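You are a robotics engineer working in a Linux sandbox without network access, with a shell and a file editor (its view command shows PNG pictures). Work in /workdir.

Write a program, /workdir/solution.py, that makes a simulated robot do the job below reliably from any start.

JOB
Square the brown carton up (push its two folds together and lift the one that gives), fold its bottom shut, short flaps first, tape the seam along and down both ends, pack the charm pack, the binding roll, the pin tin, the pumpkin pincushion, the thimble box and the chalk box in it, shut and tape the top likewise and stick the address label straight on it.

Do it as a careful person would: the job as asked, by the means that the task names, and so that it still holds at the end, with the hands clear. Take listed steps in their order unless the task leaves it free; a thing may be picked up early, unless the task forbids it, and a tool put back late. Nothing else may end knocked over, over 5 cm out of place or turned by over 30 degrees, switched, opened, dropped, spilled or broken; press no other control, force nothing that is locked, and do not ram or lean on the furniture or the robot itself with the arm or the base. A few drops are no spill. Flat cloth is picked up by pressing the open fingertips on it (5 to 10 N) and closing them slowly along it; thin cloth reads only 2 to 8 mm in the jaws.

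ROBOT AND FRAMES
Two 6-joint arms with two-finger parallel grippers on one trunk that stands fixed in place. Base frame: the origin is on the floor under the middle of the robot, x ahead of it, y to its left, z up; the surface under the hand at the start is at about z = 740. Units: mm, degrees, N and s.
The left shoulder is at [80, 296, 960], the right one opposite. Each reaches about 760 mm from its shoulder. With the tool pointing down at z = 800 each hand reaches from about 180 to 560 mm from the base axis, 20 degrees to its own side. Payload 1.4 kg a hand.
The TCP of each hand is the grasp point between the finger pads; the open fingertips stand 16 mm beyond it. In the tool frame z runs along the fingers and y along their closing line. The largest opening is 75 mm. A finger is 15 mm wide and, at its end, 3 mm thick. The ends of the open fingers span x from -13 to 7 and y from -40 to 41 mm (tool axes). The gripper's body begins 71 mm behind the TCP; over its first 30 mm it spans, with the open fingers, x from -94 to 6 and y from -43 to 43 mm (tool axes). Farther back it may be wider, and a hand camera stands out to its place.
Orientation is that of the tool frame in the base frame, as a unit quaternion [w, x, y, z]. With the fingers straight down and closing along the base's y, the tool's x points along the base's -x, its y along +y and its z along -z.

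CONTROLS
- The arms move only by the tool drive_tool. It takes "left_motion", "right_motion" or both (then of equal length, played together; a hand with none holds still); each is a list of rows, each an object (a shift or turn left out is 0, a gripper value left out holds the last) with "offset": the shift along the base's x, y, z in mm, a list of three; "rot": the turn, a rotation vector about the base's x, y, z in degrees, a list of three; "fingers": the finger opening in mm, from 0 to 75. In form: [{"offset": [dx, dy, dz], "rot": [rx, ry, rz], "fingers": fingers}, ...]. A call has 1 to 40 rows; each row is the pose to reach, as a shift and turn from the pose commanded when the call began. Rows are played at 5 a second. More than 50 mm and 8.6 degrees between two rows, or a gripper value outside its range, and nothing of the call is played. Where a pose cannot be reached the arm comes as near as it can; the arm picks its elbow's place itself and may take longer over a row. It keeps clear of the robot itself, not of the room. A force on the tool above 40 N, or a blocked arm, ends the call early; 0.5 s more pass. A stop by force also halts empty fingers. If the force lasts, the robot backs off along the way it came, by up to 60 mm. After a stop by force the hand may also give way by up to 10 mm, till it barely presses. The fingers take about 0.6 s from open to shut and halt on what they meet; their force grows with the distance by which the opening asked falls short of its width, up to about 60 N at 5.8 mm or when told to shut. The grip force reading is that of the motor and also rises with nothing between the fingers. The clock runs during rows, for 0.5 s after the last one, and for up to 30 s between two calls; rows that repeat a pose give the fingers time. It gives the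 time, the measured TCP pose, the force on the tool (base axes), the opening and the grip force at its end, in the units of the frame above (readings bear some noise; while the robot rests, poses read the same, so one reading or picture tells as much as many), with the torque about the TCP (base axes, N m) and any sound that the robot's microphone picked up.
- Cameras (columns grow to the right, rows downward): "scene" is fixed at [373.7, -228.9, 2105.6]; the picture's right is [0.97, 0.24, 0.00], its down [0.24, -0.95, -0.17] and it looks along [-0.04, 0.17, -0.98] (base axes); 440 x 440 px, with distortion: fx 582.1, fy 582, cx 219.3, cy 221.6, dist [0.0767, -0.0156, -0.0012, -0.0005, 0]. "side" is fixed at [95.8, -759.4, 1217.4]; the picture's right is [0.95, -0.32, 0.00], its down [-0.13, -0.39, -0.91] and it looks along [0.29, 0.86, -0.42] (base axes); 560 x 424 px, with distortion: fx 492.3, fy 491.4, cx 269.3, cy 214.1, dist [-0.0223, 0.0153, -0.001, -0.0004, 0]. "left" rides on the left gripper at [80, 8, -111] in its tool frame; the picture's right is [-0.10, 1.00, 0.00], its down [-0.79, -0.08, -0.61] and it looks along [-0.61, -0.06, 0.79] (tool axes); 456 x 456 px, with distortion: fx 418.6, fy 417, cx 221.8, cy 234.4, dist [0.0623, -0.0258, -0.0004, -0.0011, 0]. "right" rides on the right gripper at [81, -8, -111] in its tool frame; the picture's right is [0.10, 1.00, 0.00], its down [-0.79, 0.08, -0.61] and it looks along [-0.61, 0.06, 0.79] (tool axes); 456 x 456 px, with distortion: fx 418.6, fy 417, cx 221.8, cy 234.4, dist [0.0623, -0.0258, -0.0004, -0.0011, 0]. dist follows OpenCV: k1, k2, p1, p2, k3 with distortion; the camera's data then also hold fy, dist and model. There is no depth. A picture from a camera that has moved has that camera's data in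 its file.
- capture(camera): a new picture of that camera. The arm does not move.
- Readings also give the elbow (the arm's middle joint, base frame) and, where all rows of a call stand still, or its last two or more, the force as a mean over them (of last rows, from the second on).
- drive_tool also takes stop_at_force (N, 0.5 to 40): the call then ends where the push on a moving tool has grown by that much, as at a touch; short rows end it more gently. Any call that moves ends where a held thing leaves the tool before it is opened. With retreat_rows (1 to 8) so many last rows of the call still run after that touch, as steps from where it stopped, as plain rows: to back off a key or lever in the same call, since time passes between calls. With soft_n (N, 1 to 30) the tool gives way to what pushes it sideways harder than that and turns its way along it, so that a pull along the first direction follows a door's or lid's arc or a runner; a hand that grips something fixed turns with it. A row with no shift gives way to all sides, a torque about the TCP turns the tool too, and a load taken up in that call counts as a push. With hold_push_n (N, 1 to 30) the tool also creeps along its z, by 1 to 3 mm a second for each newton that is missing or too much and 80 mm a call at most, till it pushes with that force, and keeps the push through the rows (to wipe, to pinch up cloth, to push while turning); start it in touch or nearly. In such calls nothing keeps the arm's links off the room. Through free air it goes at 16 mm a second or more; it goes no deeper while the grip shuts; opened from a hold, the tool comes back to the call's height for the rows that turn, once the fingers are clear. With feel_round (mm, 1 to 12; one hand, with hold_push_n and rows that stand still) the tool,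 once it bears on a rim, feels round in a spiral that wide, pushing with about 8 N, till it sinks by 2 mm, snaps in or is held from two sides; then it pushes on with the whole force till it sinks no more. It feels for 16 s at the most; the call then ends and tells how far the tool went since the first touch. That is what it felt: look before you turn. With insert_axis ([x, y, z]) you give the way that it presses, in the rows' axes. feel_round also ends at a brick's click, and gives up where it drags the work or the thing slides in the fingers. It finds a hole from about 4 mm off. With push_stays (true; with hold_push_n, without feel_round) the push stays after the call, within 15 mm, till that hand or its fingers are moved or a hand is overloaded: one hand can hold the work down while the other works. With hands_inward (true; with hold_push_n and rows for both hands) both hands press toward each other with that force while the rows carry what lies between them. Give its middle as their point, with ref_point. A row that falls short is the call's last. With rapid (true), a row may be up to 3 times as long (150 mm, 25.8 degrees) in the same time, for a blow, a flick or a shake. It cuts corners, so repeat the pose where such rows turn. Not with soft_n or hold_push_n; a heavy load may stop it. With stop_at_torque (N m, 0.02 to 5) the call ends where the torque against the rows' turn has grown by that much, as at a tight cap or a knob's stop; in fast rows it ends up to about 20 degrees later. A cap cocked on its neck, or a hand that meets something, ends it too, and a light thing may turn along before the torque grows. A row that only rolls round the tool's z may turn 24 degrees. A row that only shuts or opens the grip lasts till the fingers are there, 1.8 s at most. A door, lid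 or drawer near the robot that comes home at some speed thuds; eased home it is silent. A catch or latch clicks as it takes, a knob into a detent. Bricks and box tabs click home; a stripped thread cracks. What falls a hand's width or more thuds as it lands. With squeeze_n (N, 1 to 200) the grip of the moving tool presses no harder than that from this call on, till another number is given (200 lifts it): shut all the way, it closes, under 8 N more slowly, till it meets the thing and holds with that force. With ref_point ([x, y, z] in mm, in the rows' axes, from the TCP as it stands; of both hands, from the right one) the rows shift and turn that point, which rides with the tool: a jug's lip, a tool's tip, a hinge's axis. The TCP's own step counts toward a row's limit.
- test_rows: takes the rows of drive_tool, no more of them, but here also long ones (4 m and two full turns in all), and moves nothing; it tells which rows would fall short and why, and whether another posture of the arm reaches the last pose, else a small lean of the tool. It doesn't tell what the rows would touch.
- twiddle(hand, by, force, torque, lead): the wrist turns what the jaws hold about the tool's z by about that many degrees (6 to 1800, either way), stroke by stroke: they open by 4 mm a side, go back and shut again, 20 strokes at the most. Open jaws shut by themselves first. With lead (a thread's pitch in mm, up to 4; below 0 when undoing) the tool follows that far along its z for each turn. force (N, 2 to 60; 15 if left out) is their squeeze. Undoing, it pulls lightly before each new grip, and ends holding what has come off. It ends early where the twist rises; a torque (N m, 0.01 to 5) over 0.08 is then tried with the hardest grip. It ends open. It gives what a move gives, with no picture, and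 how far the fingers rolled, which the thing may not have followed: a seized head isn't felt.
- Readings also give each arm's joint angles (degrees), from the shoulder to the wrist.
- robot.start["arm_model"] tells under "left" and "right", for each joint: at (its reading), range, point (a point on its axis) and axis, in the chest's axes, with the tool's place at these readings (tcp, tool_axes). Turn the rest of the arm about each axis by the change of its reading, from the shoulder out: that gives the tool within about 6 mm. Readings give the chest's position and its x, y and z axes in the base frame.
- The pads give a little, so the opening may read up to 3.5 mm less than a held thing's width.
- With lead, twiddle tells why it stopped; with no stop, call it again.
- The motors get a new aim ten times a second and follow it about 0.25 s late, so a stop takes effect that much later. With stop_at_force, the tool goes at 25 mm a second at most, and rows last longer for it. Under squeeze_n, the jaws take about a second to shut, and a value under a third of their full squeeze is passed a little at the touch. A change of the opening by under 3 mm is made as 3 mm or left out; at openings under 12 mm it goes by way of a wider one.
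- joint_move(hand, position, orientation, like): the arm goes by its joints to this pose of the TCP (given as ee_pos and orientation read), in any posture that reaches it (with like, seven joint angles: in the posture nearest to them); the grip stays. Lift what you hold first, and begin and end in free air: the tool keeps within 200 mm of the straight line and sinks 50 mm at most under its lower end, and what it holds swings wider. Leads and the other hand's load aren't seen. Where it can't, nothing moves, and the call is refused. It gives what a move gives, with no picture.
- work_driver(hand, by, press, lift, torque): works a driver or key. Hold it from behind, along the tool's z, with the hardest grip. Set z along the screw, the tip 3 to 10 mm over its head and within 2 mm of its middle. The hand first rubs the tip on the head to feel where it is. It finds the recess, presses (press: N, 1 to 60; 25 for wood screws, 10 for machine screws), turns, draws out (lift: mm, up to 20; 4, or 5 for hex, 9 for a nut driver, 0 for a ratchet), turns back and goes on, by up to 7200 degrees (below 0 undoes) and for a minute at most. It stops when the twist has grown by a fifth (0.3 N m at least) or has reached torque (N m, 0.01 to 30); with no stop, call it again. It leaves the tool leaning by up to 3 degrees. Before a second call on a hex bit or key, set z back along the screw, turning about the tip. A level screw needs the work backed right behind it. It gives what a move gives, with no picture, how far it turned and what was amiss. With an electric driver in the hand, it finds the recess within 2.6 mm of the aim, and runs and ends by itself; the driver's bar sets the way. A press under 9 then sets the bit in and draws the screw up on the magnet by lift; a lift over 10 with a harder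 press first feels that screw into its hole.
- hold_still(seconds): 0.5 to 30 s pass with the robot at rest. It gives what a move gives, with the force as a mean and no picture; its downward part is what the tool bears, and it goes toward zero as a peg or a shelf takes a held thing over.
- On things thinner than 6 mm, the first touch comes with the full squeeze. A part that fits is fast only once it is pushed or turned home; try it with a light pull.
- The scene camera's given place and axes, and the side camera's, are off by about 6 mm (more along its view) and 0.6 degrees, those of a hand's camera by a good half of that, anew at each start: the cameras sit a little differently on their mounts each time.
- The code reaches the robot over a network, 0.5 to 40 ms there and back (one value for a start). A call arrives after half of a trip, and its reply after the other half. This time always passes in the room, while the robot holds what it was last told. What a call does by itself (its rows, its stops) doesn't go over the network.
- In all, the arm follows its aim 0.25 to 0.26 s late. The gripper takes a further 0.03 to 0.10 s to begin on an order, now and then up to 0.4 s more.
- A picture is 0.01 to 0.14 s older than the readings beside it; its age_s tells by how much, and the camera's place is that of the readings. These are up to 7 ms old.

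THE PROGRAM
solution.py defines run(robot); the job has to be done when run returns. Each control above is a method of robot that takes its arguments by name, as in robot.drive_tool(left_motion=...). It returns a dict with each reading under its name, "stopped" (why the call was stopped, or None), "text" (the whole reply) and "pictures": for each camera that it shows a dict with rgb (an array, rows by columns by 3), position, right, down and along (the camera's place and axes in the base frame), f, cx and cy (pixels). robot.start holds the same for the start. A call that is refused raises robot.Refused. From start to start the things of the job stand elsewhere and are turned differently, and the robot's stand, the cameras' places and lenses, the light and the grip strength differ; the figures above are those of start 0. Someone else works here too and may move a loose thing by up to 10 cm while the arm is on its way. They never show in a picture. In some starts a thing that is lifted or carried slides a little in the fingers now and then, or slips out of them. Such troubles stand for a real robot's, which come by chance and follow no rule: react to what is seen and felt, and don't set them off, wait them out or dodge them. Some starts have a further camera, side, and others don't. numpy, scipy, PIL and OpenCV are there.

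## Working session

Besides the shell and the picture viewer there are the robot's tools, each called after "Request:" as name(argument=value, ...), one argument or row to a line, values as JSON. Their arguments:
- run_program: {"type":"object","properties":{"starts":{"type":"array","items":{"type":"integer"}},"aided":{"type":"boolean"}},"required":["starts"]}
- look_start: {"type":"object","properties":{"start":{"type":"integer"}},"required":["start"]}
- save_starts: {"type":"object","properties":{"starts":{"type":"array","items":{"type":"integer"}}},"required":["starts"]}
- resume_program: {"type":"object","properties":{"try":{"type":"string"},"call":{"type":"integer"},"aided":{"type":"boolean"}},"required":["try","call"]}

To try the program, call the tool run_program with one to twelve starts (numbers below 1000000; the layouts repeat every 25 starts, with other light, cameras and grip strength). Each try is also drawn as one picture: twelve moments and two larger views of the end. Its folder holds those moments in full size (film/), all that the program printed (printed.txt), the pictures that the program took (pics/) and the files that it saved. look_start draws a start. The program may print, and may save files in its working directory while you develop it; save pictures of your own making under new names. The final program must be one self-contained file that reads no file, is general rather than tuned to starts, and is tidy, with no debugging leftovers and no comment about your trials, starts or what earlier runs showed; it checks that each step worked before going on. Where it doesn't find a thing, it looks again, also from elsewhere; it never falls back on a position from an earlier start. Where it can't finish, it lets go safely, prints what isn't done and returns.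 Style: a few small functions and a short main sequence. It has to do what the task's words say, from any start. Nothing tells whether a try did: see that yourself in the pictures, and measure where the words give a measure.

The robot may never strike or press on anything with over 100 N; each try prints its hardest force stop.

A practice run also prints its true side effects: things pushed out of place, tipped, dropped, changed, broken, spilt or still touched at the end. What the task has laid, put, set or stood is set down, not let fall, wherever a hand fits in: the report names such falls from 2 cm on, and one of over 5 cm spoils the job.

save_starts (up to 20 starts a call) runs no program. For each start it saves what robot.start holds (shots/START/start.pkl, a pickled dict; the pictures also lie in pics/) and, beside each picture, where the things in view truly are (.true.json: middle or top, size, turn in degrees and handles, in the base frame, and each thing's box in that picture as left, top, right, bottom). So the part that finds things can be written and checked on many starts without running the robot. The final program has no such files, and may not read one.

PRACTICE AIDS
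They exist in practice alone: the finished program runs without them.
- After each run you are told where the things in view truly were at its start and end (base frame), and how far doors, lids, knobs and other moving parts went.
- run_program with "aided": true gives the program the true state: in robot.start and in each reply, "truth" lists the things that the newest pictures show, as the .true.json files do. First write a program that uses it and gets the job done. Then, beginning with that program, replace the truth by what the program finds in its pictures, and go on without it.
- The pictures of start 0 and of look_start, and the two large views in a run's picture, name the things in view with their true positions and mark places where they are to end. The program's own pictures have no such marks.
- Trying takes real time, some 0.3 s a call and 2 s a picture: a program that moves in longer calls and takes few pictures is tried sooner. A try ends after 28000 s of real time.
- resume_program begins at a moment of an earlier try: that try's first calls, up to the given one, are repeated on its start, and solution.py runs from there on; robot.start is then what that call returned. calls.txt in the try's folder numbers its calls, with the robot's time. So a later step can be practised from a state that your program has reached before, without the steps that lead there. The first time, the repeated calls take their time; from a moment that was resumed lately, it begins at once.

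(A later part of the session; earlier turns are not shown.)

```bash
cd /workdir; ls; wc -l src/*.py
```

```text
__pycache__
ba0.py
ba1.py
ca1.py
ca2.py
ca3.py
cam.py
crop
dry.py
dry_extra.py
ed.py
exp
feas.py
grid.py
it0.py
lay.py
lay2.py
lg
m1.py
mk
mock.py
mont.py
off.py
p1.py
p2.py
p3.py
p4.py
pics
pl1.py
pl2.py
pl3.py
pl4.py
pl5.py
pl6.py
pl7.py
runs
shots
show
solution.py
src
src_old
st
start0
syn.py
tr.py
v
  331 src/base.py
  411 src/carton.py
   67 src/dev.py
   52 src/dev0.py
  276 src/goods.py
   76 src/main.py
  206 src/plan.py
  247 src/sight.py
  133 src/tape.py
  217 src/things.py
 2016 total
```

```bash
cd /workdir; cat src/base.py src/plan.py
```

```text
import contextlib
import dataclasses
import functools
import itertools
import math
import re

import cv2
import numpy as np
from scipy.spatial.distance import cdist
from scipy.spatial.transform import Rotation

TABLE = 740.0
X, Y, Z = np.eye(3)
FINGERTIPS = 16 * Z  # in tool axes
SIDE = {"left": 1.0, "right": -1.0}
OTHER = {"left": "right", "right": "left"}
LIMITS = np.array([[-148, 173], [-88, 118], [20, 175], [-88, 88], [2, 178], [-118, 118]], float)
SAG = np.array([0, 0.055, 0.07, 0.3, 0.9, 0])  # degrees for each N m at a joint
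PLAY = 0.1  # degrees of slack either way in the first joint
FRICTION = np.array([0.3, 0.7, 0.7, 0.07, 0.03, 0.03])  # N m
STIFFNESS = np.radians([80, 80, 80, 10, 10, 10])  # N m for each degree that a motor trails its aim


class Failed(Exception):
    """A step could not be done."""


class NoRoom(Failed):
    """A thing was left where it is, for want of room."""


def check(condition, trouble):
    if not condition:
        raise Failed(trouble)


# ---------------------------------------------------------------- geometry

def vec(*a):
    return np.array(a, float)


def norm(v):
    return float(np.linalg.norm(v))


def unit(v):
    return np.asarray(v, float) / norm(v)


def wrap(deg, period=360.0):
    return (deg + period / 2) % period - period / 2


def cos(deg):
    return np.cos(np.radians(deg))


def sin(deg):
    return np.sin(np.radians(deg))


def heading(v):
    return math.degrees(math.atan2(v[1], v[0]))


def rotmat(v):
    return cv2.Rodrigues(np.radians(np.asarray(v, float)))[0]


def rotvec(R):
    return np.degrees(Rotation.from_matrix(R).as_rotvec())


class Pose:
    """A place and an orientation; pose * pose chains them and pose * points moves points."""

    def __init__(self, p=(0, 0, 0), R=None):
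        self.p = np.array(p, float)
        self.R = np.eye(3) if R is None else R

    def __mul__(self, other):
        if isinstance(other, Pose):
            return Pose(self.p + self.R @ other.p, self.R @ other.R)
        return np.asarray(other, float) @ self.R.T + self.p

    def __add__(self, shift):
        return Pose(self.p + shift, self.R)

    def inv(self):
        return Pose(-self.R.T @ self.p, self.R.T)

    def toward(self, other, share):
        return Pose(self.p + share * (other.p - self.p), rotmat(share * rotvec(other.R @ self.R.T)) @ self.R)

    def gap(self, other):
        """Millimetres and degrees to another pose."""
        return norm(other.p - self.p), norm(rotvec(other.R @ self.R.T))


def axes(along, camera_side):
    """Tool axes with the fingers along one direction and the camera toward another."""
    z = unit(along)
    x = unit(camera_side - z * np.dot(camera_side, z))
    return np.column_stack([x, np.cross(z, x), z])


DOWN = axes(-Z, -X)


# ---------------------------------------------------------------- arm model

def shoulder(hand):
    return vec(60, 300 * SIDE[hand], 960)


def joints(hand, pose):
    """Joint angles for a pose, and by how many degrees they keep inside their ranges."""
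    s, R = SIDE[hand], pose.R
    w = pose.p - 166.3 * R[:, 2] - 44.0 * R[:, 0] - shoulder(hand)
    az = math.atan2(w[1], w[0])
    c, n = math.cos(az), math.sin(az)
    A = np.array([[c, n, 0], [-n, c, 0], [0, 0, 1]]) @ R
    yaw = math.asin(max(-1.0, min(1.0, A[1, 2])))
    pitch = math.atan2(-A[2, 2], A[0, 2])
    roll = math.atan2(A[1, 0], A[1, 1])
    r = math.hypot(w[0], w[1]) - 20 - 74 * math.cos(pitch)
    h = w[2] + 74 * math.sin(pitch)
    reach = math.hypot(r, h)
    d = min(max(reach, 20.0), 516.0)
    lift = math.atan2(r, h) - math.acos((264 ** 2 + d * d - 252.24 ** 2) / (528 * d))
    elbow = math.pi - math.acos((264 ** 2 + 252.24 ** 2 - d * d) / (528 * 252.24)) + 0.24017
    q = np.degrees([-s * az, lift, elbow, pitch + math.pi / 2 - lift - elbow,
                    math.pi / 2 + s * yaw, -s * roll])
    return q, min((q - LIMITS[:, 0]).min(), (LIMITS[:, 1] - q).min(), 515 - reach)


def forward(hand, q):
    """The tool's pose at these joint angles, and each joint's point and axis."""
    s = SIDE[hand]
    links = ((shoulder(hand), -s * Z, q[0]), (20 * X, Y, q[1]), (264 * Z, Y, q[2] - 90),
             (vec(245, 0, 60), Y, q[3]), (74 * X, s * Z, q[4] - 90), (0 * X, -s * X, q[5]))
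    p, R, points, hinges = np.zeros(3), np.eye(3), [], []
    for shift, axis, angle in links:
        p = p + R @ shift
        points.append(p)
        hinges.append(R @ axis)
        R = R @ rotmat(axis * angle)
    tool = Pose(p + R @ vec(166.3, 0, -44), R @ np.column_stack([-Z, Y, X]))
    return tool, np.array(points), np.array(hinges)


def sag(hand, q):
    """How far each joint gives under the arm's own weight."""
    tool, P, A = forward(hand, q)
    centres = np.array([(P[1] + P[2]) / 2, (P[2] + P[3]) / 2, P[4], P[4] + 20 * tool.R[:, 2], P[4] + 80 * tool.R[:, 2]])
    weights = vec(1.3, 0.9, 0.45, 0.35, 0.6) * 9.81e-3
    moments = np.array([weights[max(j - 1, 0):] @ (centres[max(j - 1, 0):] - P[j]) for j in range(6)])
    return SAG * (moments[:, 0] * A[:, 1] - moments[:, 1] * A[:, 0])


def subdivide(hands, a, b):
    """Even steps between two sets of joint angles, each short enough for one row."""
    count, haste = 0.5, 2
    while haste > 1:
        count = math.ceil(count * haste)
        steps = np.linspace(a, b, count + 1)
        ways = [[forward(hand, q[k])[0] for q in steps] for k, hand in enumerate(hands)]
        haste = np.max([p.gap(q) / vec(44, 7.6) for way in ways for p, q in zip(way, way[1:])])
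    return steps[1:]


class Arm:
    """One arm, with the errors between what its motors read and where it truly is."""

    def __init__(self, name):
        self.name = name
        self.motors = np.zeros(6)
        self.errors = np.zeros(15)  # joint offsets, base shift, camera shift, camera turn
        self.push = np.zeros(3)  # the force that the tool is to exert
        self.point = FINGERTIPS  # where on the tool it does so
        self.carried = None  # the name of what it carries, and the grasp
        self.load = (0.0, np.zeros(3))  # the weight carried, and where on the tool
        self.held = np.zeros((0, 4))  # balls that fill what is carried, in tool axes
        self.idle = True  # whether it may be sent out of the other arm's way
        self.astray = False  # whether a stop has left its aim known only roughly

    def true(self, q):
        return forward(self.name, q + self.errors[:6] + sag(self.name, q))[0] + self.errors[6:9]

    def angles(self, pose):
        q = joints(self.name, pose + -self.errors[6:9])[0] - self.errors[:6]
        return q - sag(self.name, q)

    def command(self, pose, push):
        """The motor angles to aim at for the soft arm to stand at a pose while it pushes."""
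        q = self.angles(pose)
        tool, P, A = forward(self.name, q)
        moments = np.cross(tool * self.point - P, push) + np.cross(tool * self.load[1] - P, Z * self.load[0])
        torques = (moments * A).sum(1) / 1000
        return np.clip(q + torques / STIFFNESS + torques * SAG, *LIMITS.T)

    def give(self, way):
        """The millimetres that the working point yields to a newton in a direction."""
        tool, P, A = forward(self.name, self.angles(self.goal))
        return (np.cross(A, tool * self.point - P) @ way) ** 2 @ np.radians(1 / STIFFNESS) / 1000

    @property
    def lag(self):
        return self.goal * self.point - self.pose * self.point

    def margin(self, pose):
        q, room = joints(self.name, pose + -self.errors[6:9])
        q = q - self.errors[:6]
        return min(room, (q - LIMITS[:, 0]).min(), (LIMITS[:, 1] - q).min(), (q[2] - 35) / 2)

    def update(self, reply):
        w, x, y, z = reply[self.name + "_orientation"]
        self.read = Pose(reply[self.name + "_ee_pos"], Rotation.from_quat([x, y, z, w]).as_matrix())
        q = joints(self.name, self.read)[0]
        self.motors = vec(np.clip(self.motors[0], q[0] - PLAY, q[0] + PLAY), *q[1:])
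        self.force = np.array(reply[self.name + "_wrist_force"])
        self.width = reply[self.name + "_gripper_width"]

    @property
    def q(self):
        """The joint angles, less what the joints give under the tool's push."""
        torques = STIFFNESS * (joints(self.name, self.aim)[0] - self.motors)
        return self.motors - SAG * (torques - np.clip(torques, -FRICTION, FRICTION))

    @property
    def pose(self):
        return self.true(self.q)


class Rig:
    """The robot, driven in true poses."""

    def __init__(self, robot):
        self.robot = robot
        self.left, self.right = Arm("left"), Arm("right")
        self.arms = {"left": self.left, "right": self.right}
        self.errors = np.zeros(6)  # shift and turn of the scene camera
        self.things = {}  # the blocks that each known thing fills
        self.frames = {}  # where each was last seen
        self.homes = {}  # and where first
        self.carton = None
        self.spot = None  # the frame on the table in which the carton is worked on
        self.table = None  # a map of the table
        self.note(robot.start)
        for arm in self.arms.values():
            arm.aim = arm.read
            arm.goal = arm.pose

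    def blocks(self, *but):
        return [b for name, blocks in self.things.items() if name not in but for b in blocks]

    def note(self, reply):
        self.reply = reply
        for arm in self.arms.values():
            arm.update(reply)

    def play(self, tracks, fingers=None, **options):
        """Plays a list of (pose, push) for each hand, easing in and out."""
        arms = [self.arms[name] for name in tracks]
        stations = [[joints(arm.name, arm.aim)[0]] + [arm.command(*row) for row in tracks[arm.name]] for arm in arms]
        stations = np.array(stations).swapaxes(0, 1)
        for arm in arms:
            arm.idle = False
        steps = [stations[0]] + [q for a, b in zip(stations, stations[1:]) for q in subdivide(list(tracks), a, b)]
        for first in range(0, len(steps) - 1, 38):
            q = np.pad(steps[first:first + 39], ((1, 2), (0, 0), (0, 0)), "edge")
            aims = [[forward(name, a)[0] for a in (q[:-2, k] + q[1:-1, k] + q[2:, k]) / 3] for k, name in enumerate(tracks)]
            for arm, poses in zip(arms, aims):
                rows = [{"offset": (a.p - arm.aim.p).tolist(), "rot": rotvec(a.R @ arm.aim.R.T).tolist()} for a in poses]
                if fingers and arm.name in fingers:
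                    rows[0]["fingers"] = float(fingers[arm.name])
                options[arm.name + "_motion"] = rows
            self.note(self.robot.drive_tool(**options))
            if self.reply["stopped"] or "as far as the arm can" in self.reply["text"]:
                for arm in self.arms.values() if self.reply["stopped"] else arms:
                    arm.aim, arm.astray = arm.read, True
                    arm.goal, arm.push = arm.pose, np.zeros(3)
                raise Failed("an arm was stopped")
            for arm, poses in zip(arms, aims):
                arm.aim, (arm.goal, arm.push) = poses[-1], tracks[arm.name][-1]

    def settle(self, arm):
        """Tells an arm in free air its aim outright, so that rows count from a known pose again."""
        x, y, z, w = Rotation.from_matrix(arm.aim.R).as_quat()
        with contextlib.suppress(self.robot.Refused):
            self.note(self.robot.joint_move(hand=arm.name, position=arm.aim.p.tolist(), orientation=[w, x, y, z]))
            arm.astray = False

    def move(self, speed=150, spin=36, fingers=None, push=None, rest=0, **goals):
        """Moves the hands in straight lines through their waypoints, in step; a new push builds up on the first leg."""
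        ways = {name: goals.pop(name) for name in SIDE if name in goals}
        ways = {name: [self.arms[name].goal] + (w if isinstance(w, list) else [w]) for name, w in ways.items()}
        pushes = {name: (self.arms[name].push, (push or {}).get(name, np.zeros(3))) for name in ways}
        tracks = {name: [] for name in ways}
        for k in range(1, max(map(len, ways.values()))):
            legs = {name: (w[min(k - 1, len(w) - 1)], w[min(k, len(w) - 1)]) for name, w in ways.items()}
            far, angle = np.max([a.gap(b) for a, b in legs.values()], axis=0)
            change = max(norm(b - a) for a, b in pushes.values()) if k == 1 else 0
            rows = max(1, math.ceil(5 * max(far / speed, angle / spin) + change / 4 - 0.01))
            for name, (a, b) in legs.items():
                old, new = pushes[name]
                tracks[name] += [(a.toward(b, s), new if k > 1 else old + s * (new - old)) for s in np.arange(1, rows + 1) / rows]
        self.play({name: t + t[-1:] * rest for name, t in tracks.items()}, fingers, **goals)

    def lead(self, hand, poses, ways=None, limit=20, near=4, backed=False):
        """Leads a hand through poses against a spring, pushing each way as hard as it takes; the other hand may back it."""
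        arm, other = self.arms[hand], self.arms[OTHER[hand]]
        force = norm(arm.push)
        for pose, way in zip(poses, ways or itertools.repeat(-Z)):
            for _ in range(6):
                backing = other.push * Z - force * way * (X + Y) if backed else other.push
                self.move(speed=60, push={hand: force * way, other.name: backing}, **{hand: pose}, **{other.name: other.goal} if backed else {})
                lag = arm.lag @ way
                force = np.clip(force + 1.5 * lag / (arm.give(way) + 0.3), 0, limit)
                if abs(lag) < near:
                    break
            check(lag < 14, "something is in a hand's way")

    def wait(self, seconds):
        self.note(self.robot.hold_still(seconds=seconds))

    def grip(self, rows=2, squeeze=None, **widths):
        options = {} if squeeze is None else {"squeeze_n": squeeze}
        self.play({name: [(self.arms[name].goal, self.arms[name].push)] * rows for name in widths}, widths, **options)


# ---------------------------------------------------------------- keeping clear

CUBE = np.array(list(itertools.product((-1, 1), repeat=3)))


class Block:
    """A box-shaped obstacle."""

    def __init__(self, pose, size):
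        self.pose, self.half = pose, np.asarray(size, float) / 2

    @property
    def corners(self):
        return self.pose * (CUBE * self.half)


def upright(p, yaw=0.0):
    return Pose(p, rotmat(yaw * Z))


def tip(p, R):
    """The tool pose with these axes whose fingertips are at p."""
    return Pose(p - 16 * R[:, 2], R)


def attitudes(hand, p, leans=(10, 22, 34, 46, 58, 68), turns=range(-90, 91, 30), rolls=range(-100, 101, 25)):
    """Tool axes to choose from at a point: leaning away from the shoulder, turned to either side, and rolled."""
    out = heading(p - shoulder(hand))
    return [rotmat((out + t) * Z) @ rotmat(-a * Y) @ rotmat((r - t) * Z) @ DOWN for a in leans for t in turns for r in rolls]


@functools.cache
def gripper_balls(width):
    """Balls (x, y, z, radius) that fill the gripper in tool axes, the fingertips first."""
    finger = ((16, 2, (-5, 4)), (0, 4.5, (-19, -8, 2)), (-18, 7.5, (-32, -16, -1)), (-34, 10, (-52, -28, -4)), (-52, 12, (-84, -58, -32, -6)))
    balls = [(x, s * (width / 2 + r), z, r) for z, r, xs in finger for x in xs for s in (1, -1)]
    balls += [(x, y, -68, 13) for x in (-82, -57, -32, -7) for y in (-31, 0, 31)]
    balls += [(-44, 0, z, 31) for z in (-95, -120, -145, -170)]
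    return np.array(balls + [(x, 0, -117, 8) for x in (0, 20, 40, 60)] + [(88, 0, -113, 22)], float)


def lowest(pose, width):
    """The height of the gripper's lowest point."""
    balls = gripper_balls(round(width))
    return ((pose * balls[:, :3])[:, 2] - balls[:, 3]).min()


def arm_balls(arm, pose, width):
    """Balls that fill the gripper, the wrist and the arm, and last what it holds."""
    s, q = SIDE[arm.name], joints(arm.name, pose)[0]
    out = vec(cos(q[0]), -s * sin(q[0]), 0)
    pitch = q[1:4].sum() - 90
    ahead, above = out * cos(pitch) - Z * sin(pitch), out * sin(pitch) + Z * cos(pitch)
    wrist = pose * vec(-44, 0, -166.3)
    root = shoulder(arm.name) + 20 * out
    elbow = root + 264 * (out * sin(q[1]) + Z * cos(q[1]))
    shares = np.array([[0], [0.2], [0.4], [0.6], [0.8]])
    links = np.vstack([wrist + 40 * above, wrist + 80 * above, wrist - 37 * ahead,
                       (wrist - 74 * ahead) * (1 - shares) + elbow * shares, elbow * (1 - shares) + root * shares])
    balls = gripper_balls(round(width))
    return (np.vstack([pose * balls[:, :3], links, pose * arm.held[:, :3]]),
            np.concatenate([balls[:, 3], np.full(len(links), 38), arm.held[:, 3]]))


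def distances(points, blocks):
    """Signed distance from each point to the nearest block."""
    p, R, half = (np.array(a) for a in zip(*((b.pose.p, b.pose.R, b.half) for b in blocks)))
    d = np.abs((points - p[:, None]) @ R) - half[:, None]
    return (np.linalg.norm(np.maximum(d, 0), axis=2) + np.minimum(d.max(2), 0)).min(0)


def lining(blocks):
    """Balls (x, y, z, radius) that line the sides of some lying blocks."""
    balls = []
    for block in blocks:
        radius = max(10, block.half.min())
        xs, ys = (np.linspace(-1, 1, 1 + math.ceil(half / radius)) for half in block.half[:2])
        centres = block.pose * ([(x, y, 0) for x in xs for y in ys if 1 in (abs(x), abs(y))] * (block.half - radius))
        balls.append(np.insert(centres, 3, radius, 1))
    return np.vstack(balls)


def apart(blocks, others):
    """The gap between two sets of blocks."""
    balls = lining(blocks)
    return (distances(balls[:, :3], others) - balls[:, 3]).min()


def between(one, other):
    """The gap between two sets of balls."""
    return (cdist(one[0], other[0]) - one[1][:, None] - other[1]).min()


BODY = [Block(Pose(p), size) for p, size in (((55, 300, 930), (115, 115, 140)), ((55, -300, 930), (115, 115, 140)),
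                                             ((40, 0, 845), (260, 860, 80)), ((-55, 0, 1300), (80, 80, 900)))]


def gap(arm, pose, width, blocks, touched=(), other=None):
    """The millimetres that an arm keeps from everything; its fingertips may meet the table and what is touched."""
    points, radii = balls = arm_balls(arm, pose, width)
    gaps = [(points[10:, 2] - radii[10:]).min() + 8 - TABLE, (distances(points[:56], BODY) - radii[:56]).min()]
    if blocks:
        gaps.append((distances(points, blocks) - radii).min())
    if touched:
        gaps.append((distances(points[16:], touched) - radii[16:]).min())
    if other:
        gaps.append(between(balls, other) - 10)
    return min(gaps)


def room(arm, pose, *surroundings):
    """The least that a pose leaves to spare, in degrees of a joint or in millimetres."""
    margin = arm.margin(pose)
    return margin - 50 if margin < 0 else min(margin, gap(arm, pose, *surroundings))


def route(start, end, spare):
    """Joint angles that lead from start to end and keep clear, grown as a tree from either end."""
    ends = [(q, spare(q) - 2) for q in (start, end)]

    def free(a, b):
        steps = np.linspace(a, b, 2 + int(np.abs(b - a).max() / 2))
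        return all(spare(q) >= min(20, *(least + norm(q - e) / 2 for e, least in ends)) for q in steps[::-1])

    if free(start, end):
        return [start, end]
    trees, rng = ([[start]], [[end]]), np.random.default_rng(0)
    for k in range(1500):
        mine, theirs = trees[k % 2], trees[1 - k % 2]
        way = mine[int(len(mine) * rng.random() ** 2)]
        q = np.clip(way[-1] + rng.normal(0, 1, 6) * rng.uniform(5, 30), LIMITS[:, 0] + 8, LIMITS[:, 1] - 8)
        if free(way[-1], q):
            mine.append(way + [q])
            near = min(theirs, key=lambda w: norm(w[-1] - q))
            if free(q, near[-1]):
                return (mine[-1] + near[::-1])[::-1 if k % 2 else 1]
    raise Failed("no free way for the arm")


def partner(g, hand):
    """The balls of the other arm, unless it can make way."""
    other = g.arms[OTHER[hand]]
    return None if other.idle else arm_balls(other, other.pose, other.width)


def travel(g, hand, goal, width=None):
    """Takes a hand to a pose, clear of everything, and sets its fingers."""
    arm, other, blocks = g.arms[hand], g.arms[OTHER[hand]], g.blocks()
    start, end = arm.angles(arm.goal), arm.angles(goal)
    if width is not None and width < arm.width - 5:
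        g.grip(**{hand: width})
    arm.idle, balls = False, arm_balls(other, other.pose, other.width)
    if other.idle and min(between(arm_balls(arm, arm.true(q), 75), balls) for q in np.linspace(start, end, 12)) < 50:
        park(g, other.name)
        balls = arm_balls(other, other.pose, other.width)

    def spare(q):
        pose = forward(hand, q)[0]
        sound = norm(joints(hand, pose)[0] - q) < 1 and norm((pose * vec(-44, 0, -166) - shoulder(hand))[:2]) > 70
        return gap(arm, arm.true(q), max(arm.width, width or 0), blocks, (), balls) if sound else -np.inf

    if arm.margin(goal) < -5 or spare(end) < -5:
        raise Failed(f"the {hand} hand cannot get to {np.round(goal.p)}")
    g.play({hand: [(arm.true(q), 0 * Z) for q in route(start, end, spare)[1:]]}, None if width is None else {hand: width})
    if arm.astray:
        g.settle(arm)


def best(options, rate):
    """The option whose worst rating is highest, and that rating; rate yields an option's ratings one by one."""
    winner, record = None, -np.inf
    for option in options:
        worst = np.inf
        for rating in rate(option):
            worst = min(worst, rating)
            if worst <= record:
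                break
        else:
            winner, record = option, worst
    return winner, record


def choose(g, hand, ways, width, *touched):
    """Of some ways, the best ones first, one that the hand can follow clear of all but the things that it is to touch."""
    surroundings = g.blocks(*touched), [b for name in touched for b in g.things[name]], partner(g, hand)

    def rate(option):
        yield 15 - 8 * option[0] / len(ways)
        yield from (room(g.arms[hand], pose, width, *surroundings) for pose in option[1])

    (number, way), rating = best(enumerate(ways), rate)
    log("chose", number, "of", len(ways), rating)
    check(rating > -3, f"the {hand} hand has no room at {np.round(way[0].p)}")
    return way


PARK = {hand: Pose((230, 480 * s, 990), rotmat(30 * s * Z) @ DOWN) for hand, s in SIDE.items()}


def park(g, *hands):
    for hand in hands or SIDE:
        if g.arms[hand].goal.gap(PARK[hand])[0] > 20:
            travel(g, hand, PARK[hand])
        g.arms[hand].idle = True
```

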